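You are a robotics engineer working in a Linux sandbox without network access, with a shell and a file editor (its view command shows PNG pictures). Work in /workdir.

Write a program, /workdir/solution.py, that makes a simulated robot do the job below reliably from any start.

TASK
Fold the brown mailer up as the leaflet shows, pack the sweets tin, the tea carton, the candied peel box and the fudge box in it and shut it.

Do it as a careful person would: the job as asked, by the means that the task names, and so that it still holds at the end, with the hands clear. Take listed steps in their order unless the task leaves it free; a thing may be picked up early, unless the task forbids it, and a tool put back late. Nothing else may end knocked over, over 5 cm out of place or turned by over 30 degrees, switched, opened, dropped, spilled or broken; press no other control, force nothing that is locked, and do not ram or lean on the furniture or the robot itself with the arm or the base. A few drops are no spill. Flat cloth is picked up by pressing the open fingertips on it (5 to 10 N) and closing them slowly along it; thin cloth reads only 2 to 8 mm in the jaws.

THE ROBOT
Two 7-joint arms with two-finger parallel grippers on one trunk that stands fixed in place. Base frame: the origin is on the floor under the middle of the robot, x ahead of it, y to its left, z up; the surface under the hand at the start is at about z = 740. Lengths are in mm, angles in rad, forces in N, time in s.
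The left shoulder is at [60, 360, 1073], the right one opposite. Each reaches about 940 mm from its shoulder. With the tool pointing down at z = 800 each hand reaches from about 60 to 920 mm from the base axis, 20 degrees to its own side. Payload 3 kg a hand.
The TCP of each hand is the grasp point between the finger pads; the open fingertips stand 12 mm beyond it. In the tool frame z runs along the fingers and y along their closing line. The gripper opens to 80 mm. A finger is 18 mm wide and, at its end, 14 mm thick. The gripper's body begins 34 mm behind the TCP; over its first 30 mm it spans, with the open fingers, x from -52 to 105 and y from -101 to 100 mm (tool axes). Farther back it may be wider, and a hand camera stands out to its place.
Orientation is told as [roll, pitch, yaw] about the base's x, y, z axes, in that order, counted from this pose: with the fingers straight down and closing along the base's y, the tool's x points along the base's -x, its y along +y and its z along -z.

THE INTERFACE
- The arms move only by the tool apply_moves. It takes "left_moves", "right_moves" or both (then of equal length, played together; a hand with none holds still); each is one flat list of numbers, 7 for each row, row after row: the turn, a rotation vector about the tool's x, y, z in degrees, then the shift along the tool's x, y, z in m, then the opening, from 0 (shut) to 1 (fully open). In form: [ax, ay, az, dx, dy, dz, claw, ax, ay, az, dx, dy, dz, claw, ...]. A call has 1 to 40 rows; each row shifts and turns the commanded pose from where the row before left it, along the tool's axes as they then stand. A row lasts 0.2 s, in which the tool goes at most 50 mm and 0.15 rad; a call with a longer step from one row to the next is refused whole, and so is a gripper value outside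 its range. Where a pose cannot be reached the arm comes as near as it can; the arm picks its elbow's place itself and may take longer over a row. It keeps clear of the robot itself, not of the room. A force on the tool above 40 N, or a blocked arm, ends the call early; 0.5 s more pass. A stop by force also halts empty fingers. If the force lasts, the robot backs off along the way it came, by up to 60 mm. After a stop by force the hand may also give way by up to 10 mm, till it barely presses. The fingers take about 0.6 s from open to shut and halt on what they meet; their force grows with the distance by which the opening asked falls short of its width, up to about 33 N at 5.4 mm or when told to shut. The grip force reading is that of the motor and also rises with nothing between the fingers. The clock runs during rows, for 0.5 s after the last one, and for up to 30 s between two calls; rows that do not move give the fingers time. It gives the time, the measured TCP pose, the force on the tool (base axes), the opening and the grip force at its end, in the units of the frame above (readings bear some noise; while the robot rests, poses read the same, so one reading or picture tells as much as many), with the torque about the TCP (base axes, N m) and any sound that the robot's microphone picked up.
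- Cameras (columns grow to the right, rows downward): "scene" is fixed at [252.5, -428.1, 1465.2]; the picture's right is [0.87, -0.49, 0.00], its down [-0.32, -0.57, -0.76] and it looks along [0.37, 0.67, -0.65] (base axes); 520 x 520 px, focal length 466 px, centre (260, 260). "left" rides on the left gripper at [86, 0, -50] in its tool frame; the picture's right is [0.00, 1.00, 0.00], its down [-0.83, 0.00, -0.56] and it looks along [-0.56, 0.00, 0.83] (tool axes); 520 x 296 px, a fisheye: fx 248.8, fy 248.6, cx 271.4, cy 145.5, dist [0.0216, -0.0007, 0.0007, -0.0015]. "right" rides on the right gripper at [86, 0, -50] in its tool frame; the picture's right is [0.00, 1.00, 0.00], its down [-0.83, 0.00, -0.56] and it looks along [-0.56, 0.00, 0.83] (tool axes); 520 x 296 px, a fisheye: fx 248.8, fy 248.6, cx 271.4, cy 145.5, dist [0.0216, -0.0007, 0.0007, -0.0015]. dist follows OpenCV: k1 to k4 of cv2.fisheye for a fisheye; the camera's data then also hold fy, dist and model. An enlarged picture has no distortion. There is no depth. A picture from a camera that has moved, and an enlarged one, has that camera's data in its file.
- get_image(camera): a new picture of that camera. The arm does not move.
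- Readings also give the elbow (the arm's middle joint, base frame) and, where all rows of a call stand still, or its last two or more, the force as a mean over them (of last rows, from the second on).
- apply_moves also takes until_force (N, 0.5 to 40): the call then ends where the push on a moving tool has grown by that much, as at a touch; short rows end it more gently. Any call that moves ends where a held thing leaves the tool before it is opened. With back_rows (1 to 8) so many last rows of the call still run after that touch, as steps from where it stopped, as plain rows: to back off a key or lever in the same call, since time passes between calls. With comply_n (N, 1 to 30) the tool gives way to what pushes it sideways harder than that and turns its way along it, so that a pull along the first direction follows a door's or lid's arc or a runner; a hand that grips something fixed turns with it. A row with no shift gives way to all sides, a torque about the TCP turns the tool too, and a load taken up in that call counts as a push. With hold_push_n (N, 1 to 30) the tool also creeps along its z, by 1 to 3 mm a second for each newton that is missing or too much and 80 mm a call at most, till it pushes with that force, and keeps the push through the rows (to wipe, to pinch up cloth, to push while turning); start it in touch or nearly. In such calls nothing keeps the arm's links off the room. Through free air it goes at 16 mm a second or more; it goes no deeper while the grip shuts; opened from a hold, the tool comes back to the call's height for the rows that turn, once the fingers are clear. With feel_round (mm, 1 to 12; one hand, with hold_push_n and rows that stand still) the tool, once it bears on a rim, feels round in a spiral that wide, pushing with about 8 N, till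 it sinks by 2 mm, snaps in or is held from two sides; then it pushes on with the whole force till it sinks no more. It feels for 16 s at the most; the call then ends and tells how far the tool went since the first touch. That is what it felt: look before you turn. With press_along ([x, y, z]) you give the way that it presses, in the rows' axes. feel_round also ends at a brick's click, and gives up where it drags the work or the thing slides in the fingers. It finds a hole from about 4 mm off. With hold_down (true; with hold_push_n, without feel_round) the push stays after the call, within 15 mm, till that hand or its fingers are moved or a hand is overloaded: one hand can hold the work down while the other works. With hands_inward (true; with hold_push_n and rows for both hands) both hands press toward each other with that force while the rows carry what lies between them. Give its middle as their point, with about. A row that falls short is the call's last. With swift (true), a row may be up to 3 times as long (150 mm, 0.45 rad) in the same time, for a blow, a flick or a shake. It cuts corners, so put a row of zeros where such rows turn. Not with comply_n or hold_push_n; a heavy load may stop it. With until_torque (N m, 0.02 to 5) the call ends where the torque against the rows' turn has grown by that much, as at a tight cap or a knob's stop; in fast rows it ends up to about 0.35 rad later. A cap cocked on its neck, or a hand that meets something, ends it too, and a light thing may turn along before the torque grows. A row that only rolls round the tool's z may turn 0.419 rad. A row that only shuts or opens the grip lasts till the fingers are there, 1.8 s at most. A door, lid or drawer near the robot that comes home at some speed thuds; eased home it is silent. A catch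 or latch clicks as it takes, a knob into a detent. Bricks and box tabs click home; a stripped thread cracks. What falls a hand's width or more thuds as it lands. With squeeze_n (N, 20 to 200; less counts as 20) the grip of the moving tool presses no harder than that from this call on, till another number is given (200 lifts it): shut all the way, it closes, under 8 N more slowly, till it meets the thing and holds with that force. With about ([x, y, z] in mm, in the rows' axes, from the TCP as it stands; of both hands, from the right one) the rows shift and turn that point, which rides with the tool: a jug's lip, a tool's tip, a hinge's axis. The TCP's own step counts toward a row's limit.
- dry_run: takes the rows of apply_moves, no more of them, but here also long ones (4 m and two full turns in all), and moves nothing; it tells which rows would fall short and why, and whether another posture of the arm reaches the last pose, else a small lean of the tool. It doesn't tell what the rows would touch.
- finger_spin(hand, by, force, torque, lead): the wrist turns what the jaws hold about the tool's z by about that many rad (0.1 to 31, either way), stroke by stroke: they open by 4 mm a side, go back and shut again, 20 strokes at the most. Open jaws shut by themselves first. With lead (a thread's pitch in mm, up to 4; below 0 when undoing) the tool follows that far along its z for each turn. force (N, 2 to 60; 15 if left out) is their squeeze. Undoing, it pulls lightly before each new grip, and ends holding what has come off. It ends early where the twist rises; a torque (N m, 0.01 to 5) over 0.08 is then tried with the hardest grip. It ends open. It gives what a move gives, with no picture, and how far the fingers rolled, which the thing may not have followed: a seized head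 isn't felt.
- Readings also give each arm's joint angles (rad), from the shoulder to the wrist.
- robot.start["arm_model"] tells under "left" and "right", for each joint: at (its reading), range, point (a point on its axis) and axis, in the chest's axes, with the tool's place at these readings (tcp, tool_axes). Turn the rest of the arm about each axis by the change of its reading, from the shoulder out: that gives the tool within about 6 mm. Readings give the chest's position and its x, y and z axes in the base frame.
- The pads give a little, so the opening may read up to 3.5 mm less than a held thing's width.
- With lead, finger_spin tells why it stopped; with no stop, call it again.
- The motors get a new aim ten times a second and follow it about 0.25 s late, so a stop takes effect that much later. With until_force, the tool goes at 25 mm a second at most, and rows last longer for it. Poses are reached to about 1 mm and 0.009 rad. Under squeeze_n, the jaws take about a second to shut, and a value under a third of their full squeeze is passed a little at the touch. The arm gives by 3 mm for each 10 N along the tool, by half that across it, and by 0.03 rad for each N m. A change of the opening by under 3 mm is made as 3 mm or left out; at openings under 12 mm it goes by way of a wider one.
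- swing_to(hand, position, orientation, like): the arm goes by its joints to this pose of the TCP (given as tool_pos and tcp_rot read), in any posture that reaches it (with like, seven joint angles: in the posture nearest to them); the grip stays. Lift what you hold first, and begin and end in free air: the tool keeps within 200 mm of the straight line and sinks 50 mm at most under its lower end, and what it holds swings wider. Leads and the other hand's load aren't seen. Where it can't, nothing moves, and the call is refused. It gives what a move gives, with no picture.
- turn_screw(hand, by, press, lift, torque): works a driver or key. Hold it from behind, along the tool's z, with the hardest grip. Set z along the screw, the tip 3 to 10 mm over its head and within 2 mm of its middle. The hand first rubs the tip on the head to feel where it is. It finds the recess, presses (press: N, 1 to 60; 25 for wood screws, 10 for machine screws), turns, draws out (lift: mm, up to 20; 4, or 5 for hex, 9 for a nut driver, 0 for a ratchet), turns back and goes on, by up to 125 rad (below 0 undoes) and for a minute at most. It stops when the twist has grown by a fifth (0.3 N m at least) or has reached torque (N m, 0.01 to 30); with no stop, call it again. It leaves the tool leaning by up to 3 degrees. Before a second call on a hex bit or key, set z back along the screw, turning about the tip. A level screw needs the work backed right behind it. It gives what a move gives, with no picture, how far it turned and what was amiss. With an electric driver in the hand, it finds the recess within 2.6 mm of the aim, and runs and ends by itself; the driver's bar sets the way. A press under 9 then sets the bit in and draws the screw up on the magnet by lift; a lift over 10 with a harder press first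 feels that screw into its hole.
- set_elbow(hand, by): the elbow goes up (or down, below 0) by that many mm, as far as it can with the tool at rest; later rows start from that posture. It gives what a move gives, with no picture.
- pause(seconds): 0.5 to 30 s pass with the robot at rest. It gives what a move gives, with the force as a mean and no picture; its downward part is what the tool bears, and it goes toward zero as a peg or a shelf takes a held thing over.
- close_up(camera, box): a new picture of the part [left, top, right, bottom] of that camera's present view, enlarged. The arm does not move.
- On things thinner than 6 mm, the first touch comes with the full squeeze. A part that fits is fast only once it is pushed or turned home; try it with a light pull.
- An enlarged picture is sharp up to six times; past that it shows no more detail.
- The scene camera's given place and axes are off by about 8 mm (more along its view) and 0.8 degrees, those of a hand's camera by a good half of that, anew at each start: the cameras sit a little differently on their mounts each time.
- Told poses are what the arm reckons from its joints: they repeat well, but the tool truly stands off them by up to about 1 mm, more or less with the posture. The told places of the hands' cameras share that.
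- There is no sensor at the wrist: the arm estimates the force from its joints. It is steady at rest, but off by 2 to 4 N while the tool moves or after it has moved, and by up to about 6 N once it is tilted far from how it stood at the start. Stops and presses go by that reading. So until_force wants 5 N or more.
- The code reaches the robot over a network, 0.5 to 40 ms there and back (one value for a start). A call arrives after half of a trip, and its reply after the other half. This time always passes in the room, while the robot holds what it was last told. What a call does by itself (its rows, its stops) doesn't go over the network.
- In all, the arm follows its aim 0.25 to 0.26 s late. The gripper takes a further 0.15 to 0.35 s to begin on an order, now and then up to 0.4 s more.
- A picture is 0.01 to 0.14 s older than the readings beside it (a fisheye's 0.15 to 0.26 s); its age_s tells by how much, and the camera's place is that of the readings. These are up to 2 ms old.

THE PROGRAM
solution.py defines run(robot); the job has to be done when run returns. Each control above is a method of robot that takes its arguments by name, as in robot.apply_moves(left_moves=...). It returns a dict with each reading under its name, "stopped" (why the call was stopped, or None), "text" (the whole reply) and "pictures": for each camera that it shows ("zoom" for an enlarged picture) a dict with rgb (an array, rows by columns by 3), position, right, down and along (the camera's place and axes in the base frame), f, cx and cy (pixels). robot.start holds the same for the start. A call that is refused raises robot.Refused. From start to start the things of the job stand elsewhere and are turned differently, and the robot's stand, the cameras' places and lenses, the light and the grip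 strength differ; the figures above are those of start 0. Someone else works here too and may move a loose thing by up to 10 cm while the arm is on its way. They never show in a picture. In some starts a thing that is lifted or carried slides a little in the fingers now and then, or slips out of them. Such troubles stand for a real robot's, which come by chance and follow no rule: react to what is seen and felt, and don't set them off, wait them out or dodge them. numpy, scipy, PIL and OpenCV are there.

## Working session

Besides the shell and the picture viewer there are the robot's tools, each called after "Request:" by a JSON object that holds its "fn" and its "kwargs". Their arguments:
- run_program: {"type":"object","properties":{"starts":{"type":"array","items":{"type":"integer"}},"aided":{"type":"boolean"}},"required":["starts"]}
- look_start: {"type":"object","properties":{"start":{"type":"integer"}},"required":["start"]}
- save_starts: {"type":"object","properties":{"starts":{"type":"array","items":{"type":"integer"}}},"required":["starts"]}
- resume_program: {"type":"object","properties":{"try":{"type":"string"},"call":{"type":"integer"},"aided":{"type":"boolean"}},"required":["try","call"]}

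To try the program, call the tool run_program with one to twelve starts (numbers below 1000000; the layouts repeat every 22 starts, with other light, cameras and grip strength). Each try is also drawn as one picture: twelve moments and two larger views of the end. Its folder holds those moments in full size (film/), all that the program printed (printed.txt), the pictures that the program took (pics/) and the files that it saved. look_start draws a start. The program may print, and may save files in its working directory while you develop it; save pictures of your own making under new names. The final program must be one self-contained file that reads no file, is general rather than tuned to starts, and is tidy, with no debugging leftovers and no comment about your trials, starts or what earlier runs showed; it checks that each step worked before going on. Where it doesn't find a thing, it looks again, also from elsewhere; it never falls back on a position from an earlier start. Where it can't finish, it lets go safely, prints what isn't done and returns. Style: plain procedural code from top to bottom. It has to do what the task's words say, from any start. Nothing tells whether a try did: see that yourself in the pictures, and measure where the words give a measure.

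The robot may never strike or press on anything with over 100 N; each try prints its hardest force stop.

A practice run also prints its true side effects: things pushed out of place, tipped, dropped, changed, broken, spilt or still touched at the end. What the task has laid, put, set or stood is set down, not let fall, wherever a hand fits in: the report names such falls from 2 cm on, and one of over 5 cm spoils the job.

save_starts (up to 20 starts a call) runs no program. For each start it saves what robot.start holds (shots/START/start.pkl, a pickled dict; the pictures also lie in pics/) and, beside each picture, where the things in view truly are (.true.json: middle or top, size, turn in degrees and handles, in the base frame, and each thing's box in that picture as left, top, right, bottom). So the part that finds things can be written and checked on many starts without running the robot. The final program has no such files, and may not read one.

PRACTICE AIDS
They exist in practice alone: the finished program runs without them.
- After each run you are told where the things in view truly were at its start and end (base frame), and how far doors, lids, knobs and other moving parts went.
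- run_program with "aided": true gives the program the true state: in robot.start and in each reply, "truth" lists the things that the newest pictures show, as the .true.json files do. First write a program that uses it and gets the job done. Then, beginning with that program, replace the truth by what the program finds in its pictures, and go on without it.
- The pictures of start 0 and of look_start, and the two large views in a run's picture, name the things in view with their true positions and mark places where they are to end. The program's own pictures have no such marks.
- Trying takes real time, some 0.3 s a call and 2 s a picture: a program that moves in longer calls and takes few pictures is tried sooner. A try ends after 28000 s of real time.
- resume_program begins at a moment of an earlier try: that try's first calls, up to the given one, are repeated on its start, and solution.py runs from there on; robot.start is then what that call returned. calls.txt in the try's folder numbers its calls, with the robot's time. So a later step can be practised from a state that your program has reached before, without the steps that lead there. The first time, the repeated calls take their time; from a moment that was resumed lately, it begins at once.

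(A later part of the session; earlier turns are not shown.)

```bash
cd /workdir; ls; ls dev; cat dev/lib0.py; cat dev/ops.py
```

```text
__pycache__
dev
pics
runs
shots
solution.py
start0
arm.py
e1.py
e10.py
e11.py
e12.py
e13.py
e14.py
e15.py
e16.py
e17.py
e18.py
e2.py
e3.py
e4.py
e5.py
e6.py
e7.py
e8.py
e9.py
f1.py
f2.py
f3.py
g1.py
g2.py
geo.py
jl.py
k1.py
k2.py
kin.py
lay.py
lib0.py
mk.sh
ops.py
ops2.py
rect.py
top.py
top2.py
import numpy as np, time, pickle
from scipy.spatial.transform import Rotation as Rot
from PIL import Image
np.set_printoptions(precision=1, suppress=True, linewidth=200)
R0 = np.diag([-1., 1., -1.])
class S: pass
class Abort(Exception): pass
G = S()
def T_of(R, p):
    T = np.eye(4); T[:3,:3] = R; T[:3,3] = p; return T
def meas(h, r=None):
    r = r or G.r
    return T_of(Rot.from_euler('xyz', r[h+'_tcp_rot']).as_matrix() @ R0, r[h+'_tool_pos'])
def init(robot):
    G.robot = robot; G.r = robot.start
    G.cmd = {h: meas(h) for h in ('left','right')}
    G.claw = {h: float(np.clip(G.r[h+'_opening']/80,0,1)) for h in ('left','right')}
def rz(d): return Rot.from_euler('z', d, degrees=True).as_matrix()
def ry(d): return Rot.from_euler('y', d, degrees=True).as_matrix()
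def rx(d): return Rot.from_euler('x', d, degrees=True).as_matrix()
def interp(A, B, t):
    rv = Rot.from_matrix(A[:3,:3].T @ B[:3,:3]).as_rotvec()
    return T_of(A[:3,:3] @ Rot.from_rotvec(rv*t).as_matrix(), A[:3,3]*(1-t)+B[:3,3]*t)
def nsteps(A, B, step, turn=0.14):
    a = np.linalg.norm(Rot.from_matrix(A[:3,:3].T @ B[:3,:3]).as_rotvec())
    return max(1, int(np.ceil(max(np.linalg.norm(A[:3,3]-B[:3,3])/step, a/turn)-1e-6)))
def row(A, B, claw):
    D = np.linalg.inv(A) @ B
    return list(np.degrees(Rot.from_matrix(D[:3,:3]).as_rotvec())) + list(D[:3,3]/1000) + [float(claw)]
def move(step=40, claw=None, turn=0.14, **kw):
    """left=[T or (T,claw mm),...]"""
    paths = {h: kw.pop(h) for h in ('left','right') if h in kw}
    paths = {h: (p if isinstance(p, list) else [p]) for h, p in paths.items()}
    if claw is not None:
        for h in paths: G.claw[h] = (claw[h] if isinstance(claw, dict) else claw)/80
    n = max(len(p) for p in paths.values())
    seq = {h: [(G.cmd[h], G.claw[h])] for h in paths}
    for i in range(n):
        goal = {}
        for h in paths:
            g = paths[h][min(i,len(paths[h])-1)]
            goal[h] = (g[0], g[1]/80) if isinstance(g, tuple) else (g, seq[h][-1][1])
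        k = max(nsteps(seq[h][-1][0], goal[h][0], step, turn) for h in paths)
        for h in paths:
            A,c = seq[h][-1]
            seq[h] += [(interp(A, goal[h][0], (j+1)/k), float(np.clip(c+(goal[h][1]-c)*(j+1)/k,0,1))) for j in range(k)]
    m = len(next(iter(seq.values())))-1
    for a in range(0, m, 40):
        b = min(m, a+40)
        args = {h+'_moves': [float(v) for j in range(a,b) for v in row(seq[h][j][0], seq[h][j+1][0], seq[h][j+1][1])] for h in paths}
        G.r = G.robot.apply_moves(**args, **kw); G.n+=1
        for h in paths: G.cmd[h], G.claw[h] = seq[h][b]
        open('log.txt','a').write(repr({k:v for k,v in G.r.items() if k not in('pictures','truth','text')})+'\n')
        ex=[l for l in G.r['text'].split('\n') if l and not l.startswith(('clock','left_','right_','chest','left joints','right joints'))]
        if ex and not G.r['stopped']: print('   NOTE', ex)
        if G.r['stopped']:
            print('STOPPED', G.r['stopped'], ex)
            for h in G.cmd: G.cmd[h] = meas(h)
            if 'limit' in G.r['stopped'] or 'block' in G.r['stopped']: st('fail'); raise Abort()
            break
        for h in paths:
            e = meas(h)[:3,3]-G.cmd[h][:3,3]
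            if np.linalg.norm(e) > 6+0.7*np.linalg.norm(G.r[h+'_force']):
                print('SHORT', h, e); st('fail'); raise Abort()
    return G.r
G.n=0
def truth(name, r=None):
    for t in (r or G.r).get('truth', []):
        if t['name'] == name: return t
def angles(r=None):
    return {t['name'][13:]: t['now'] for t in (r or G.r).get('truth', []) if 'now' in t and t['name'].startswith('brown')}
def show(tag=''):
    r = G.r
    s = f"[{tag}] t={r['clock']}"
    for h in ('left','right'):
        s += f" | {h[0]} err {meas(h)[:3,3]-G.cmd[h][:3,3]} F {np.array(r[h+'_force'])} o {r[h+'_opening']}"
    print(s)
def mp(x, y, z, yaw=0, tx=0, ty=0):
    """fingertip middle at box-frame x,y,z; yaw 0 = camera toward -y of box, fingers closing along box x"""
    R = rx(tx) @ ry(ty) @ rz(yaw+90) @ R0
    return G.B @ T_of(R, np.array([x,y,z]) - 12*R[:,2])
def tip(h):
    return (np.linalg.inv(G.B) @ meas(h) @ [0,0,12,1])[:3]
def st(tag='', keys=None):
    r = G.r; s = f"[{tag}] t={r['clock']}"
    for h in ('left','right'):
        if tip(h)[2]<230 or h in getattr(G,'show',()): s += f" |{h[0]} {tip(h)} F{np.round(G.B[:3,:3].T@np.array(r[h+'_force'])).astype(int)} o{r[h+'_opening']:.1f}/{r[h+'_gripper_force']:.0f}"
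    a = angles(); a.update(derived())
    s += ' '+' '.join(f"{''.join(w[0] for w in k.split())}={v:.0f}" for k,v in a.items() if abs(v)>0.4)
    m = truth('brown mailer')
    if m: s += f" M{(np.linalg.inv(G.B)@(m['centre']+[1]))[:3]} {m['yaw']:.0f}/{m['tilt']}"
    print(s)
def setB(x,y,yaw): G.B = T_of(rz(yaw), [x,y,740])
def proj(c,P):
    d=np.array(P)-np.array(c['position']); return c['f']*(d@c['right'])/(d@c['along'])+c['cx'], c['f']*(d@c['down'])/(d@c['along'])+c['cy']
G.ims=[]
def snap(x=0,y=0,z=30,w=90):
    sc = G.sc; u,v = proj(sc,(G.B@[x,y,z,1])[:3])
    u=np.clip(u,w,520-w); v=np.clip(v,w,520-w)
    G.ims.append(G.robot.close_up(camera='scene', box=[int(u-w),int(v-w),int(u+w),int(v+w)])['pictures']['zoom']['rgb'])
def sheet(name='sheet.png', n=3):
    ims=list(G.ims)
    while len(ims)%n: ims.append(np.zeros_like(ims[0]))
    Image.fromarray(np.vstack([np.hstack(ims[i:i+n]) for i in range(0,len(ims),n)])).save(name)
def cs(a): return np.cos(np.radians(a)), np.sin(np.radians(a))
def dry(**paths):
    args={}
    for h,p in paths.items():
        seq=[G.cmd[h]]+(p if isinstance(p,list) else [p])
        args[h+'_moves']=[float(v) for j in range(len(seq)-1) for v in row(seq[j],seq[j+1],G.claw[h])]
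    return G.robot.dry_run(**args)

def run(robot):
    init(robot); load_model(robot.start.get('arm_model') or pickle.load(open('/workdir/shots/4/start.pkl','rb'))['arm_model']); G.sc=robot.start['pictures'].get('scene') or robot.get_image(camera='scene')['pictures']['scene']
    try: main(robot)
    except Abort: print('aborted')
    if G.ims: sheet()
def trueB():
    m=truth('brown mailer'); yaw=m['yaw']; c=np.array(m['centre'][:2])
    setB(c[0],c[1],yaw)
def derived():
    out={}; Bi=np.linalg.inv(G.B); a=angles()
    for nm,d,ks in (('back wall',1,('right back ear','left back ear')),('front wall',-1,('right front ear','left front ear'))):
        for k in ks:
            t=truth('brown mailer '+k)
            if t and nm not in a:
                ax=Bi[:3,:3]@t['axis']; ax=ax*np.sign(ax[2]+1e-3*d*ax[1]); out[nm]=np.degrees(np.arctan2(ax[2],d*ax[1]))
    return out
OTHER={'left':'right','right':'left'}
SG={'left':-1,'right':1}
def ang(name):
    return angles().get(name)
def look():
    G.robot.get_image(camera='scene'); 
def up(h,dz):
    T=G.cmd[h].copy(); T[2,3]+=dz; return T
def back(h,d,T=None):
    return (G.cmd[h] if T is None else T)@T_of(np.eye(3),[0,0,-d])
def park(h,z=230):
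    return mp(SG[h]*180,0,z,SG[h]*60)
def wall_grip(h,x,th=90,lean=0,d=38,dz=0):
    c,s=cs(th)
    return mp(x,-59-d*c,1.5+d*s+dz,SG[h]*90,90-th,SG[h]*lean)
def edge(th,L=61.5):
    c,sn=cs(th); return -59-L*c-1.5*sn, 1.5+L*sn-1.5*c
def front_lift(H='left'):
    L=OTHER[H]; s=SG[H]
    hold=lambda dz,dy=0: mp(s*60,45+dy,3+9*np.sin(np.radians(25))+dz,s*90,0,s*25)
    pin=lambda y,z: mp(-s*60,y-14,z,-s*90)
    move(**{H:hold(80),L:pin(-126,80)},claw={H:80,L:0})
    move(**{H:hold(5),L:pin(-126,5)},step=20)
    move(**{H:hold(-10,-2),L:pin(-126,-3)},step=2.5); st('hold')
    z0=tip(L)[2]
    move(**{L:[pin(-126,z0-0.8),pin(-120.5,z0-0.8),pin(-120.5+8,z0-2)],H:[hold(-10,-2),hold(-10,-2),hold(-10,-5)]},step=1.5); st('pre')
    for ths in ((5,10,15,20),(25,30,35),(40,45,50)):
        P=[]
        for th in ths:
            ye,ze=edge(th,61.5-np.interp(th,(0,50),(8,6)))
            P.append(pin(ye,z0-1.5+ze))
        move(**{L:P},step=5); st(f'th{th}')
    move(**{L:[pin(-112,45),pin(-128,35),pin(-128,3)],H:hold(-8,-2)},step=15); st('rel')
    P=[]
    for th in (10,15,20,30,40,50,60,70,80,88):
        ye,ze=edge(th); P.append(pin(ye+np.interp(th,(10,40,90),(2,4,4)),z0+max(2,ze-12)))
    move(**{L:P},step=6); st(f'th{th}')
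    move(**{L:pin(-112,55)},step=15); st('rel')
    move(**{H:hold(30),L:pin(-125,100)},step=20); st('up')
    move(**{H:[hold(150),park(H)],L:pin(-100,150)})
def front_twist(h,th0,x):
    if th0<45: raise Abort()
    g=lambda th,dz=0: wall_grip(h,x,th,0,38,dz)
    move(**{h:[back(h,70,g(th0)),g(th0)]},claw=40,step=25); st('at')
    move(**{h:[g(th0)]*4},claw=0); st('grip')
    move(**{h:[g(90,-1.5),g(105,-1.5),g(114,-1.5)]},turn=0.08); st('twist')
    move(**{h:[g(100,-1),g(90,0)]},turn=0.08); st('back')
    move(**{h:[g(90)]*3},claw=40); st('open')
def about(T,p,R):
    """turn pose T by box-frame rotation R about box-frame point p"""
    p=np.array(p,float); return G.B@T_of(R,p-R@p)@np.linalg.inv(G.B)@T
def rep(tag,*names):
    a=angles(); print(tag,G.r['clock'],{n:a.get(n) for n in names})
def ear_pose(h,al,sy,rho=38,z=28,tx=0,lean=10):
    s=SG[h]; c,sn=cs(al)
    e=np.array([c,-sy*sn]); n=np.array([sn,sy*c])
    p=np.array([90,sy*59])+rho*e+(1.5+9*abs(n[0])+14*abs(n[1]))*n
    return mp(s*p[0],p[1],z,s*90,tx,s*lean)
def front_ear(h,top=150):
    P=lambda al: ear_pose(h,al,-1,tx=10*min(1,max(al,0)/90))
    move(**{h:[back(h,70,P(-12)),P(-12)]},claw=0,step=30); st('ear0')
    move(**{h:[P(a) for a in np.arange(0,top+1,15)]},step=12); st('ear1')
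    G.r=G.robot.pause(seconds=4)
    move(**{h:[P(top-20),P(top-45),P(top-70),up(h,0)@np.eye(4)][:3]},step=15); st('ear2')
    move(**{h:back(h,70)})
def side_pose(h,uA,z,w,y=-8,ty=0):
    """uA: pad plane of the inner finger"""
    return (mp(SG[h]*(uA+w/2),y,z,0,0,SG[h]*ty),w)
def cam(h):
    r=G.robot.get_image(camera=h); im=r['pictures'][h]['rgb']; G.r['truth']=r.get('truth',[])
    G.ims.append(np.vstack([im,np.zeros((520-296,520,3),np.uint8)]) if any(i.shape[0]==520 for i in G.ims) else im)
def side_wall(h,hold):
    H=OTHER[h]; s=SG[h]
    A=lambda u,z,w=0,**k: side_pose(h,u,z,w,**k)
    def arc(th,w=0,r=126,low=10,ty=15):
        c,sn=cs(th); u=93+r*c+1.5*sn; z=1.5+r*sn
        c2,s2=cs(ty); d=14+w/2
        return (mp(s*(u+d*c2-low*s2),-8,z-d*s2-low*c2,0,0,s*ty),w)
    rolled=about(hold,[-s*93,0,0],ry(-s*14))
    move(**{h:[A(232,120),A(234,18,ty=15)],H:[rolled,rolled]},step=30); cam(H); st('rolled')
    move(**{h:[A(224,20,ty=15),arc(16)],H:[rolled,hold]},step=5); cam(H); st('engaged')
    move(**{h:[arc(t) for t in (24,32,40)]},step=12); cam(H); st('40')
    move(**{h:[arc(50,10),arc(60,25),arc(70,44,ty=8),arc(80,44,low=25,ty=0)]},step=12); cam(H); st('80')
    move(**{h:[A(109,88,44)]},step=12); cam(H); st('raised')
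    move(**{h:[A(98,84,44),A(89,78,44)]},step=5); cam(H); st('over1')
    move(**{h:[A(80,70,44),A(72,66,44)]},step=5); cam(H); st('over2')
    move(**{h:[A(64,60,44),A(62,42,44)]},step=6); cam(H); st('down')
    move(**{h:[A(67.5,27,44)]},step=6); cam(H); st('down2')
    for w in (30,20,14,11):
        move(**{h:[A(89.5-w/2,27,w)]*3}); st(f'w{w}')
    cam(H)
    move(**{h:[A(89.5-15,27,30)]*3}); st('open')
    move(**{h:[A(89.5-15,90,30)]},step=20); cam(H); st('away')
def press_pose(h,x,y,dz,dy=0,lean=25):
    s=SG[h]
    return mp(x,y+dy,3+9*np.sin(np.radians(lean))+dz,s*90,0,s*lean)
def front_pad(H='left'):
    L=OTHER[H]; s=SG[H]
    hold=lambda dz,dy=0: press_pose(H,s*60,45,dz,dy)
    def pad(y,z,w=80,tx=4,lean=0):
        c,sn=cs(tx); return (mp(-s*55,y+w/2*c,z+w/2*sn,-s*90,tx,-s*lean),w)
    move(**{H:hold(80),L:pad(-127,80)},claw={H:80,L:80})
    move(**{H:hold(5),L:pad(-127,6)},step=20)
    move(**{H:hold(-8,-2),L:pad(-127,-1.5)},step=2.5); st('hold')
    z0=tip(L)[2]-40*np.sin(np.radians(4))
    move(**{L:[pad(-127,z0-0.5),pad(-120.5,z0-0.5),pad(-120.5+4,z0-1)],H:[hold(-8,-2),hold(-8,-2),hold(-8,-4)]},step=1.5); st('pre')
    for ths in ((5,10,15),(20,25,30),(35,40,45)):
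        P=[]
        for th in ths:
            ye,ze=edge(th,61.5-4)
            P.append(pad(ye,z0-1+ze))
        move(**{L:P},step=5); st(f'th{th}')
    P=[]
    for th,w,low,tx,lean in ((55,60,6,4,5),(65,45,10,3,10),(75,30,13,2,15),(85,16,15,0,20)):
        ye,ze=edge(th); P.append(pad(ye,ze-low,w,tx,lean))
    g=wall_grip(L,-s*55,90,25,46)
    move(**{L:P+[(g,10),(g,0),(g,0)],H:hold(-6,-2)},step=10); st('grip')
    move(**{H:hold(30)},step=20); st('up')
    move(**{H:[hold(100),park(H)]})
def twist(L,top=122):
    s=SG[L]
    g=lambda th,dz=0: wall_grip(L,s*55,th,25,46,dz)
    move(**{L:[g(90,-2),g(105,-2),g(top,-2)]},turn=0.1); cam(L); st('twist')
    G.r=G.robot.pause(seconds=3)
    move(**{L:[g(105,-2),g(90,0)]},turn=0.1); st('back')
def base_pose(L,th,phi):
    s=SG[L]
    return about(wall_grip(L,s*55,phi,25,46),[0,59,1.5],rx(-th))
def raise_base(L,top=58):
    H=OTHER[L]; s=SG[H]
    hold=lambda dz,dy=0: press_pose(H,s*50,137,dz,dy)
    move(**{H:[hold(100),hold(5)]},claw=80,step=30)
    move(**{H:[hold(-5,-2)]},step=2.5); st('press')
    f=lambda th: base_pose(L,th,np.interp(th,(0,30,60),(90,65,58)))
    move(**{L:[f(t) for t in np.linspace(10,top,6)]},step=15); cam(L); st('raised')
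    G.r=G.robot.pause(seconds=1.5)
    move(**{L:[f(t) for t in np.linspace(top-10,0,6)]},step=15); st('lowered')
    move(**{H:[hold(3),mp(s*50,110,60,s*90,0,s*25),mp(s*70,60,130,s*90,0,s*25)]},step=15); cam(H); st('free')
def refresh():
    G.r['truth']=G.robot.get_image(camera='scene').get('truth',[])
def unfold():
    T=G.cmd['left'].copy(); T[0,3]=max(T[0,3],450); T[1,3]=min(T[1,3],380)
    move(left=T,step=45)
def byaw(): return np.degrees(np.arctan2(G.B[1,0],G.B[0,0]))
def drag(h,x,y,yaw):
    g=lambda dz=0: wall_grip(h,SG[h]*40,90,15,42,dz)
    move(**{h:[(back(h,60,g()),50),(g(),50)]},step=30)
    move(**{h:[g()]*2},claw=0); st('grip')
    B0=G.B.copy(); setB(x,y,yaw); B1=G.B.copy(); P=[]
    for t in np.linspace(0,1,7)[1:]:
        piv=T_of(np.eye(3),[0,55,0]); G.B=interp(B0@piv,B1@piv,t)@np.linalg.inv(piv); P.append(g())
    move(**{h:P},step=20,turn=0.1); refresh(); st('dragged')
    move(**{h:[g()]*2},claw=50)
    move(**{h:[(back(h,70),80)]},step=30); refresh(); st('up')
def flap_hold(h,dz,x=200):
    return mp(SG[h]*x,0,3+dz,SG[h]*90)
def pad_pose(h,x,d,y,z,tx):
    """lower edge of the pad of the finger on side d (-1 front, +1 back) at y,z; tx>0 leans outward"""
    c,sn=cs(tx); return mp(x,y-d*40*c,z+40*sn,SG[h]*90,-d*tx)
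def hinge_pt(d,r,th):
    c,sn=cs(th); return d*(59+r*c+1.5*sn), 1.5+r*sn-1.5*c
def front_a(h):
    H=OTHER[h]; x=SG[h]*30
    P=lambda y,z,tx=-0.7: mp(x,y-9*cs(tx)[0],z-9*cs(tx)[1],0,tx)
    hold=lambda dz,dy=0: mp(0,12+dy,3+9*cs(15)[1]+dz,180,-15)
    move(**{H:hold(80),h:P(-127,80)},claw={H:80,h:0},step=45)
    move(**{H:hold(5),h:P(-127,5)},step=25)
    move(**{H:hold(-8,-2),h:P(-127,-1.5)},step=2.5)
    z0=max(tip(h)[2],-0.5)+1.6
    e=-120
    move(**{h:[P(-127,z0),P(-127,z0),P(e,z0)]},step=2)
    for i in range(8):
        f=-(G.B[:3,:3].T@G.r[h+'_force'])[1]
        if f>8: break
        e+=min(2,(9.5-f)/1.8); move(**{h:P(e,z0)},step=0.8)
    dy=tip(h)[1]+9+120.5; ov=e+120.5-dy; st(f'fed {e:.1f} {ov:.1f}')
    move(**{h:[P(e+0.5,z0+7)]},step=1); st('lift')
    def A(th):
        y,z=hinge_pt(-1,61.5-ov,th); return P(y+dy,z+z0,np.interp(th,(15,50),(-0.7,8)))
    move(**{h:[A(t) for t in range(10,31,5)]},step=1.4); st('30')
    move(**{h:[A(t) for t in range(35,56,5)]},step=2); st('55')
    move(**{h:[P(-112,42,8),P(-130,35),P(-135,70)],H:[hold(-7,-2),hold(-7,-2),hold(60)]},step=15); st('rel')
def pin(h,x,y,z,lean=20):
    return mp(x,y-14,z+9*cs(lean)[1],SG[h]*90,0,SG[h]*lean)
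def front_b(h,top=145):
    H=OTHER[h]; P=lambda y,z: pin(h,SG[h]*55,y,z)
    hold=lambda dz: press_pose(H,SG[H]*60,90,dz,0,18)
    move(**{h:[P(-128,60),P(-126,4)],H:[hold(60),hold(5)]},step=30)
    move(**{H:hold(-6)},step=3); st('hold2')
    Q=[]
    for th in (10,15,20,30,40,50,60,70,80,90):
        y,z=hinge_pt(-1,61.5,th); Q.append(P(y+np.interp(th,(10,40),(2,3)),max(4,z-13)))
    move(**{h:Q[:5]},step=4); st('40')
    move(**{h:Q[5:]},step=8); st('90')
    C=lambda th: P(*hinge_pt(-1,49,th))
    move(**{h:[C(t) for t in np.linspace(100,top,5)]},step=8); st('top')
    G.r=G.robot.pause(seconds=4)
    move(**{h:[C(t) for t in np.linspace(top-15,75,4)]},step=15); st('rel')
    move(**{h:up(h,70),H:hold(100)},step=30); refresh(); st('up')
    if ang('front wall')<70: raise Abort()
def fgrip(h,th=90,dz=0,x=55,lean=20): return wall_grip(h,SG[h]*x,th,lean,44,dz)
def grip_front(h):
    move(**{h:[(back(h,60,fgrip(h)),50),(fgrip(h),50)]},step=30)
    move(**{h:[fgrip(h)]*2},claw=0); st('grip')
def let_go(h):
    move(**{h:[G.cmd[h]]*2},claw=50)
    move(**{h:[(back(h,70),80)]},step=30)
def slide(h,x,y,yaw):
    B0=G.B.copy(); setB(x,y,yaw); B1=G.B.copy(); P=[]
    for t in np.linspace(0,1,7)[1:]:
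        piv=T_of(np.eye(3),[0,55,0]); G.B=interp(B0@piv,B1@piv,t)@np.linalg.inv(piv); P.append(fgrip(h))
    move(**{h:P},step=20,turn=0.1); refresh(); st('dragged')
def crease_back(h,top=58):
    H=OTHER[h]
    hold=lambda dz,dy=0: press_pose(H,SG[H]*55,137,dz,dy,18)
    move(**{H:[hold(100),hold(5)]},claw=80,step=40)
    move(**{H:[hold(-5,-2)]},step=3); st('press')
    f=lambda th: about(fgrip(h,np.interp(th,(0,40,60),(90,70,68))),[0,59,1.5],rx(-th))
    move(**{h:[f(t) for t in np.linspace(10,top,6)]},step=15); st('raised'); snap(0,0,50,130)
    G.r=G.robot.pause(seconds=1.5)
    move(**{h:[f(t) for t in np.linspace(top-10,0,6)]},step=15); st('lowered')
    move(**{H:[hold(3),mp(SG[H]*60,115,50,SG[H]*90,0,SG[H]*18),mp(SG[H]*150,60,90,SG[H]*90)]},step=15); refresh(); st('free')
    move(**{H:[flap_hold(H,40),flap_hold(H,5)]},step=30)
    move(**{H:flap_hold(H,-5)},step=3); st('hold2')
    let_go(h)
def back3(h,x=0,top=150):
    H=OTHER[h]; P=lambda y,z,tx=0: pad_pose(h,x,1,y,z,tx)
    move(**{h:[mp(x,0,150,SG[h]*90),P(310,150),P(305,40)]},claw=80,step=45); refresh(); st('behind'); snap(0,100,50,130)
    def A(th):
        y,z=hinge_pt(1,235,th); return P(y,max(z-20,30))
    for ths in ((10,15,20,25),(30,37,45,55),(65,75,90)):
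        move(**{h:[A(t) for t in ths]},step=15); st(f'th{ths[-1]}')
    C=lambda th: P(*hinge_pt(1,215,th),0)
    move(**{h:[C(t) for t in np.linspace(100,top,6)]},step=25); st('top'); snap(0,0,50,130)
    G.r=G.robot.pause(seconds=4)
    move(**{h:[C(t) for t in np.linspace(top-10,75,7)]},step=30); st('rel')
    move(**{h:up(h,60),H:flap_hold(H,100)},step=30); refresh(); st('up'); snap(0,0,50,130)
```

```bash
cd /workdir; cat dev/ops2.py; cat dev/arm.py; cat dev/f1.py dev/f2.py dev/f3.py; cat dev/e13.py; cat dev/geo.py; tail -5 runs/054_start4/calls.txt
```

```text
def edge_pose(x,y,z,tx):
    """closed finger in line, its rear lower edge at y,z, leaning toward the front by tx"""
    c,s=cs(tx); return mp(x,y-9*c,z-9*s,0,tx)
def front_wall(h='right',top=145):
    H=OTHER[h]; x=SG[h]*38
    hold=lambda dz,dy=0: mp(SG[H]*25,20+dy,3+9*cs(24)[1]+dz,180,-24)
    def P(th,feed,low=12):
        tx=np.interp(th,(0,60,130),(12,15,32)); c,s=cs(tx)
        if th<90-tx:
            y,z=hinge_pt(-1,61.5-feed,th); return edge_pose(x,y+low*s,z-low*c,tx)
        return edge_pose(x,*hinge_pt(-1,61.5-feed-low,th),tx)
    move(**{H:hold(80),h:edge_pose(x,-128,80,12)},claw={H:80,h:0},step=45)
    move(**{H:hold(5),h:edge_pose(x,-128,5,12)},step=25)
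    move(**{H:hold(-6,-2),h:P(0,-6,13)},step=4); st('hold')
    move(**{h:[P(0,2),P(6,4),P(15,4)]},step=2); st('15')
    move(**{h:[P(t,4) for t in (25,35,45)]},step=4); st('45')
    move(**{h:[P(t,f) for t,f in ((55,3),(65,2),(75,1),(90,0))]},step=8); st('90')
    move(**{h:[P(t,0) for t in np.linspace(100,top,5)]},step=8); st('top'); snap(0,-30,50,90)
    G.r=G.robot.pause(seconds=4)
    move(**{h:[P(t,0) for t in np.linspace(top-15,75,4)]},step=15); st('rel')
    move(**{h:up(h,70),H:hold(100)},step=30); refresh(); st('up')
def back_wall(h='left',x=-20,top=150):
    H=OTHER[h]; P=lambda y,z,tx=0: pad_pose(h,x,1,y,z,tx)
    move(**{h:[P(290,150),P(305,100),P(303,20)]},claw=80,step=45); refresh(); st('behind'); snap(0,150,50,130)
    def A(th):
        y,z=hinge_pt(1,233,th); return P(y,z-12)
    for ths in ((8,15,20),(25,30,37,45),(55,65,75)):
        move(**{h:[A(t) for t in ths]},step=10); refresh(); st(f'th{ths[-1]}')
    snap(0,100,100,130)
def back_wall(h='left',x=-20,top=151):
    H=OTHER[h]; P=lambda y,z,tx=0: pad_pose(h,x,1,y,z,tx)
    move(**{h:[P(290,150),P(305,100),P(303,20)]},claw=80,step=45); refresh(); st('behind')
    def A(th):
        y,z=hinge_pt(1,233,th); return P(y,z-12)
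    for ths in ((8,15,20),(25,30,37,45),(55,65,75)):
        move(**{h:[A(t) for t in ths]},step=12); refresh(); st(f'th{ths[-1]}')
    C=lambda th: P(*hinge_pt(1,215,th),0)
    move(**{h:[C(t) for t in np.linspace(90,130,5)]},step=25); refresh(); st('130')
    move(**{h:[C(t) for t in np.linspace(140,top,2)]},step=15); refresh(); st('top'); snap(0,0,50,130)
    G.r=G.robot.pause(seconds=4)
    move(**{h:[C(t) for t in np.linspace(top-10,70,7)]},step=30); st('rel')
    move(**{h:up(h,60)},step=30); refresh(); st('up'); snap(0,0,50,130)
def back_wall(h='left',x=-30,top=141):
    def P(y,z,tx=0):
        c,s=cs(tx); return mp(x,y+9*c,z-9*s,0,-tx)
    move(**{h:[P(285,120),P(302,80),P(302,4)]},claw=0,step=45); refresh(); st('behind')
    def A(th):
        y,z=hinge_pt(1,232,th); return P(y,max(4,z-np.interp(th,(8,15,35,60),(20,20,12,16))),np.interp(th,(10,40),(0,8)))
    for ths in ((5,10,15,20),(25,30,37,45),(55,65,75)):
        move(**{h:[A(t) for t in ths]},step=12); refresh(); st(f'th{ths[-1]}')
    C=lambda r,th,tx: P(*hinge_pt(1,r,th),tx)
    move(**{h:[C(217,90,8),C(217,105,10),C(215,118,20),C(200,128,28)]},step=25); refresh(); st('128'); snap(0,0,50,130)
    move(**{h:[C(140,133,28),C(85,136,28)]},step=20); refresh(); st('slid')
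    move(**{h:[C(85,top,25)]},step=5); refresh(); st('top'); snap(0,0,50,130)
    G.r=G.robot.pause(seconds=4)
    move(**{h:[C(140,132,28),C(200,128,28),C(215,118,20),C(217,105,10),C(217,90,8),C(220,72,8)]},step=30); st('rel')
    move(**{h:up(h,60)},step=30); refresh(); st('up'); snap(0,0,50,130)
def refresh():
    G.r['truth']=G.robot.get_image(camera='scene').get('truth',[])
def fold_frame(s,d,wall,al):
    """frame of an ear (side s, d=+1 back, -1 front): origin, along, up, outward normal"""
    c,sn=cs(wall); upv=np.array([0,d*c,sn]); out=np.array([0,d*sn,-c]); ca,sa=cs(al); ex=np.array([s,0,0.])
    return np.array([s*90,d*59,1.5]), ca*ex-sa*out, upv, sa*ex+ca*out
def ear_touch(s,d,al,wall,rho,z,yaw,lean,side,w):
    R=rz(s*yaw)@rx(lean)@ry(-s*side)@rz(90)@R0
    o,e,u,n=fold_frame(s,d,wall,al)
    C=o+rho*e+(z-1.5)*u+1.5*n
    if w==0: f=C+n*(9*abs(n@R[:,0])+14*abs(n@R[:,1])+8*max(0,n@R[:,2])); f[2]=z
    else:
        f=C+n*(9*abs(n@R[:,0])+7*abs(n@R[:,1])+8*max(0,n@R[:,2])); f[2]=z
        f-=R[:,1]*np.sign(R[:2,1]@[s,1])*(w/2+7)
    return G.B@T_of(R,f-12*R[:,2])
def back_ear_path(h,top=135):
    s=SG[h]; A=(-20,20,40,60,80,100,135)
    def P(al):
        I=lambda v: np.interp(al,A,v)
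        return ear_touch(s,1,al,I((77,88,88,86,84,82,80)),I((46,44,44,44,44,44,44)),I((35,36,37,37,37,37,36)),I((60,54,45,34,28,22,15)),I((33,32,30,25,20,15,14)),I((-2,-6,-10,-17,-18,-17,-15)),80)
    return [shift(P(-20),s*60,0,110),shift(P(-20),s*22,0,40)],[P(-20)],[P(a) for a in (-10,0,10,20,30,40)],[P(a) for a in np.linspace(55,top,6)],[P(a) for a in np.linspace(top-15,70,4)]+[back(h,60,P(70))]
def back_ear(h):
    s=SG[h]; p=back_ear_path(h); stage(h,sum(p,[]))
    move(**{h:p[0]},claw=80,step=45)
    move(**{h:p[1]},step=15); refresh(); st('be0'); snap(s*100,50,60,80)
    move(**{h:p[2]},step=10); refresh(); st('be40'); snap(s*100,50,60,80)
    move(**{h:p[3]},step=12); refresh(); st('betop'); snap(s*100,50,60,80)
    G.r=G.robot.pause(seconds=4)
    move(**{h:p[4]},step=20); refresh(); st('be rel')
def front_ear_path(h,top=140):
    s=SG[h]; P=lambda al: ear_touch(s,-1,al,np.interp(al,(-15,20,90,top),(74,88,84,78)),np.interp(al,(20,60),(45,42)),30,90,10,10,80)
    return [back(h,70,P(-15)),P(-15)],[P(a) for a in np.linspace(0,top,10)],[P(a) for a in np.linspace(top-15,70,4)]+[back(h,70,P(70))]
def front_ear(h):
    s=SG[h]; p=front_ear_path(h); stage(h,sum(p,[]))
    move(**{h:p[0]},claw=80,step=30); refresh(); st('fe0')
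    move(**{h:p[1]},step=12); refresh(); st('fetop'); snap(s*100,-20,60,80)
    G.r=G.robot.pause(seconds=4)
    move(**{h:p[2]},step=20); refresh(); st('fe rel')
def shift(T,x,y,z): return T_of(np.eye(3),G.B[:3,:3]@[x,y,z])@T
def rodrigues(a,t):
    K=np.array([[0,-a[2],a[1]],[a[2],0,-a[0]],[-a[1],a[0],0]]); return np.eye(3)+np.sin(t)*K+(1-np.cos(t))*K@K
def fk(h,q):
    m=G.model[h]; R=np.eye(3); t=G.chest.copy(); P=np.zeros((7,3)); A=np.zeros((7,3))
    for i in range(7):
        p,a=m['point'][i],m['axis'][i]; P[i]=R@p+t; A[i]=R@a
        r=rodrigues(a,q[i]-m['at'][i]); t=t+R@(p-r@p); R=R@r
    x=R@m['tcp']+t
    return T_of(R@m['tool_axes'].T,x), np.vstack([np.cross(A,x-P).T/1000,A.T]), P
def load_model(M):
    G.model={h:{k:np.array(v,float) for k,v in M[h].items()} for h in ('left','right')}
    for m in G.model.values():
        m['axis']/=np.linalg.norm(m['axis'],axis=1)[:,None]; u,_,v=np.linalg.svd(m['tool_axes']); m['tool_axes']=u@v
    G.chest=np.array([0,0,1073.])
def pose_err(T,U):
    D=U[:3,:3]@T[:3,:3].T
    return np.r_[(U[:3,3]-T[:3,3])/1000,0.5*np.array([D[2,1]-D[1,2],D[0,2]-D[2,0],D[1,0]-D[0,1]])]
def follow(h,q,U,n=2):
    for _ in range(n):
        T,J,P=fk(h,q); e=pose_err(T,U); q=q+J.T@np.linalg.solve(J@J.T+1e-5*np.eye(6),e)
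    return q,P,np.linalg.norm(e)
def dense(path,step=30,turn=0.12):
    out=[path[0]]
    for B in path[1:]:
        A=out[-1]; k=nsteps(A,B,step,turn); out+=[interp(A,B,(j+1)/k) for j in range(k)]
    return out
def strain(h,q,path,show=False):
    lo,hi=G.model[h]['range'].T; worst=0; out=-SG[h]
    for U in path:
        q1,P,e=follow(h,q,U,3); m=np.minimum(q1-lo,hi-q1); ey=out*P[3,1]
        c=[(np.maximum(0,0.3-m)**2).sum()*40,max(0,np.abs(q1-q).max()-0.2)*10,max(0,e-0.004)*200,
           (max(0,ey-(370 if h=='left' else 450))/50)**2+(max(0,170-ey)/70)**2+(max(0,1130-P[3,2])/80)**2]
        if show and sum(c)>worst: G.why=(np.round(c,1),q1,P[3].round())
        worst=max(worst,sum(c)); q=q1
    return worst
def postures(h,U):
    """the arm's postures for one pose, from elbow out to elbow in"""
    d=U[:2,3]-G.model[h]['point'][0,:2]; az=np.arctan2(d[1],d[0])
    ya=np.arctan2(-U[1,0],-U[0,0]); q7=(-SG[h]*(ya-az)+0.785+np.pi)%(2*np.pi)-np.pi-0.785
    lo,hi=G.model[h]['range'].T; out=[]
    q=np.array([SG[h]*az,0.5,0,2.1,0,0.8,q7])
    for V in dense([fk(h,q)[0],U],50,0.15)[1:]+[U]*2: q=follow(h,q,V,1)[0]
    for sg in (1,-1):
        k=q; n0=None
        for i in range(28):
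            n=np.linalg.svd(fk(h,k)[1])[2][-1]
            n0=n*(sg*np.sign(n[0]) if n0 is None else np.sign(n@n0))
            k,P,e=follow(h,k+0.25*n0*(i>0 or sg<0),U)
            if P[3,2]<1100: break
            w=(k-(lo+hi)/2+np.pi)%(2*np.pi)-np.pi+(lo+hi)/2
            if e<3e-3 and (w>lo+0.03).all() and (w<hi-0.03).all() and 60<-SG[h]*P[3,1]<520: out.append(w)
    return out
def best_postures(h,path,q0=None):
    path=dense([p[0] if isinstance(p,tuple) else p for p in path])
    C=[(strain(h,q,path)+(0 if q0 is None else 0.03*np.abs(q-q0).sum()),q) for q in postures(h,path[0])]
    return sorted(C,key=lambda c:c[0])
def stage(h,path):
    t0=time.process_time(); C=best_postures(h,path,np.array(G.r[h+'_joint angles'])); t1=time.process_time()
    U=path[0][0] if isinstance(path[0],tuple) else path[0]; c0=G.r['clock']
    for c,q in C[:4]:
        try: G.r=G.robot.swing_to(hand=h,position=[float(v) for v in U[:3,3]],orientation=[float(v) for v in Rot.from_matrix(U[:3,:3]@R0).as_euler('xyz')],like=[float(v) for v in q])
        except G.robot.Refused as e: print('refused',e); continue
        open('log.txt','a').write(repr({k:v for k,v in G.r.items() if k not in('pictures','truth','text')})+'\n')
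        G.cmd[h]=U
        print(f"  swing {h} cost {c:.1f} cpu {t1-t0:.1f} t {G.r['clock']-c0:.1f} dq {np.abs(np.array(G.r[h+'_joint angles'])-q).max():.2f} err {meas(h)[:3,3]-U[:3,3]}",G.r['stopped'] or '')
        return
    raise Abort()
def main(robot):
    trueB(); unfold()
    move(left=mp(-120,90,230,-100),right=mp(150,-120,230,0),step=45)
    front_wall(); trueB()
    move(left=mp(-150,90,150,-90),step=45)
    grip_front('right')
    slide('right',528,138,-90); trueB()
    h='right'; H='left'; top=58
    hold=lambda dz,dy=0: press_pose(H,SG[H]*55,137,dz,dy,18)
    move(**{H:[hold(100),hold(5)]},claw=80,step=40)
    move(**{H:[hold(-5,-2)]},step=3); st('press')
    f=lambda th: about(fgrip(h,np.interp(th,(0,40,60),(90,70,68))),[0,59,1.5],rx(-th))
    move(**{h:[f(t) for t in np.linspace(10,top,6)]},step=15); refresh(); st('raised'); snap(0,0,50,130)
    G.r=G.robot.pause(seconds=3)
    move(**{h:[f(t) for t in np.linspace(top-10,0,6)]},step=15); st('lowered')
    move(**{H:[hold(3),press_pose(H,-60,120,50,0,18),press_pose(H,-60,120,130,0,5)]},step=15); refresh(); st('free')
    back_wall()
def main(robot):
    setB(528,138,-90); h='right'; H='left'
    G.cmd={'left':meas('left'),'right':fgrip('right',90)}; G.claw={'left':1,'right':0}
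    slide('right',500,138,-90); trueB(); top=58
    hold=lambda dz,dy=0: press_pose(H,SG[H]*55,137,dz,dy,18)
    move(**{H:[hold(100),hold(5)]},claw=80,step=40)
    move(**{H:[hold(-5,-2)]},step=3); st('press')
    f=lambda th: about(fgrip(h,np.interp(th,(0,40,60),(90,70,68))),[0,59,1.5],rx(-th))
    move(**{h:[f(t) for t in np.linspace(10,top,6)]},step=15); st('raised')
    G.r=G.robot.pause(seconds=3)
    move(**{h:[f(t) for t in np.linspace(top-10,0,6)]},step=15); st('lowered')
    let_go('right')
    move(right=[flap_hold('right',110),flap_hold('right',5)],step=35)
    move(right=flap_hold('right',-5),step=3); st('hold2')
    move(**{H:[hold(3),press_pose(H,-60,120,50,0,18),press_pose(H,-60,120,130,0,5)]},step=15); refresh(); st('free')
    back_wall()
def main(robot):
    setB(498,137,-89.3)
    G.cmd['right']=up('right',-8)
    front_ear('left')
    p=[flap_hold('left',100),flap_hold('left',5)]; stage('left',p)
    move(left=p,claw=80,step=35)
    move(left=flap_hold('left',-5),step=3); st('hold2')
    move(right=up('right',120),step=30)
    back_ear('right'); front_ear('right'); 
    move(right=mp(200,-60,200,30)); refresh(); st('end'); snap(0,0,50,100)
def main(robot):
    setB(566,153,-94)
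    g=lambda dz=0: wall_grip('right',40,90,25,42,dz)
    h='left';H='right'
    A=lambda u,z,w=0,**k: side_pose(h,u,z,w,**k)
    G.cmd['right']=g(-3); G.cmd['left']=A(67.5,27,44)[0]; G.claw={'left':44/80,'right':0}
    def Pn(u,ty,cl=0,z=37):
        c,s=cs(ty)
        return (mp(-(u-9*s),-8,z-9*c,0,0,-ty),cl)
    move(**{h:[Pn(84,-10,30)]*2}); st('a')
    move(**{h:[Pn(88,-10,0)]*4}); st('b')
    for ty in (8,0,-5,-10,-14):
        move(**{h:[Pn(89.5,ty)]*2}); cam(H); st(f'{ty}')
    move(**{h:[Pn(89.5,-14,30)]*3}); cam(H); st('open')
    move(**{h:[Pn(89.5,-5,30),A(89.5-15,90,30)]},step=20); cam(H); st('away')
import numpy as np
from scipy.spatial.transform import Rotation as Rot
R0=np.diag([-1.,1,-1])
def rot(ax,d): return Rot.from_euler(ax,d,degrees=True).as_matrix()
def cs(a): return np.cos(np.radians(a)), np.sin(np.radians(a))
def hinge(p,ax,d):
    R=Rot.from_rotvec(np.array(ax,float)*np.radians(d)).as_matrix(); p=np.array([p[0],p[1],1.5]); T=np.eye(4); T[:3,:3]=R; T[:3,3]=p-R@p; return T
POLY={'base':[(-93,-59),(93,-59),(93,59),(-93,59)],
 'fw':[(-90,-59),(90,-59),(90,-120.5),(-90,-120.5)],'bw':[(-90,59),(90,59),(90,122),(-90,122)],
 'fe':[(90,-61.5),(140,-61.5),(143.5,-65),(143.5,-103),(118,-116.5),(90,-118.5)],
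 'be':[(90,61.5),(140,61.5),(143.5,65),(143.5,104),(118,117.5),(90,120)],
 'ow':[(93,-60.5),(156,-60.5),(156,60.5),(93,60.5)],'wt':[(156,-58),(163,-58),(163,58),(156,58)],'iw':[(163,-56),(222,-53),(222,53),(163,56)],
 'l':[(-82,122),(82,122),(82,237),(-82,237)],'lw':[(82,124),(93,142),(102,152),(114,162),(135.5,174),(135.5,212),(82,231)],
 'tf':[(-77.5,237),(77.5,237),(77.5,272),(71,288),(55,294),(-55,294),(-71,288),(-77.5,272)]}
import cv2
def samples(poly,d=5):
    P=np.array(poly,float); out=[]
    for a,b in zip(P,np.roll(P,-1,0)):
        n=int(np.linalg.norm(b-a)/2.5)+1; out+=[a+(b-a)*t/n for t in range(n)]
    for x in np.arange(P[:,0].min(),P[:,0].max(),d):
        for y in np.arange(P[:,1].min(),P[:,1].max(),d):
            if cv2.pointPolygonTest(P.astype('f4'),(float(x),float(y)),False)>0: out.append(np.array([x,y]))
    out=np.array(out); return np.c_[out,np.full(len(out),1.5),np.ones(len(out))]
SM={k:samples(v) for k,v in POLY.items()}
def panels(a):
    g=lambda k:a.get(k,0); T={'base':np.eye(4)}
    T['fw']=hinge((0,-59),(-1,0,0),g('fw')); T['bw']=hinge((0,59),(1,0,0),g('bw'))
    T['l']=T['bw']@hinge((0,122),(1,0,0),g('l')); T['tf']=T['l']@hinge((0,237),(1,0,0),g('tf'))
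    out={k:(SM[k]@T[k].T)[:,:3] for k in T}
    for s,n in ((1,'r'),(-1,'l')):
        M=np.diag([s,1,1,1.]); h=lambda x,k:hinge((x,0),(0,-1,0),g(n+k))
        U={'fe':T['fw']@h(90,'fe'),'be':T['bw']@h(90,'be'),'lw':T['l']@h(82,'lw'),'ow':h(93,'ow')}
        U['wt']=U['ow']@h(156,'wt'); U['iw']=U['wt']@h(163,'iw')
        for k in U: out[n+k]=(SM[k]@(M@U[k]).T)[:,:3]
    return out
def boxes(w):
    """name, centre, half size, rotation; frame: x camera, y closing, z up the hand from the tips"""
    B=[]
    for s,n in ((1,'+'),(-1,'-')):
        B+=[('tip'+n,(0,s*(w/2+7),9),(9,7,9)),('fin'+n,(0,s*(w/2+10),22),(9.5,9,5)),('fin'+n,(0,s*(w/2+14),36),(10.5,11,10))]
    B+=[('body',(0,0,58),(23,100,12)),('body',(0,0,83),(27,101,13)),('body',(0,0,109),(31,102,13)),('cam',(89.5,0,76.5),(17.5,18,17.5)),('stalk',(60,0,112),(30,7,18)),('block',(-41.5,0,76),(11.5,17,19)),('wrist',(0,0,205),(42,42,83))]
    return B
def sdist(Q,c,h):
    d=np.abs(Q-c)-h; return np.linalg.norm(np.maximum(d,0),axis=1)+np.minimum(d.max(1),0)
def local(R,p,P):
    Q=(P-p)@R; Q[:,2]*=-1; return Q
def dists(R,p,w,pts):
    res={}
    for k,P in pts.items():
        Q=local(R,p,P)
        for n,c,h in boxes(w):
            res[n,k]=min(res.get((n,k),1e9),sdist(Q,np.array(c),np.array(h)).min()-1.5)
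        U=Q.copy(); U[:,:2]=Q[:,:2]@np.array([[-1,1],[1,1]]).T/2**.5
        res['pilot',k]=sdist(U,np.array([50,0,146]),np.array([38,28,19])).min()-1.5
    return res
def corners(R,p,w,skip=()):
    out=[]
    for n,c,h in boxes(w):
        if n[:3] in skip: continue
        out+=[p+R@((np.array(c)+np.array(h)*[i,j,k])*[1,1,-1]) for i in(1,-1) for j in(1,-1) for k in(1,-1)]
    return np.array(out)
def ori(yaw,tx=0,ty=0,lean=0):
    return rot('x',tx)@rot('y',ty)@rot('z',yaw)@rot('x',lean)@rot('z',90)@R0
104 163.1 s apply_moves
105 163.1 s get_image
106 165.2 s apply_moves
107 165.2 s get_image
108 165.2 s close_up
```

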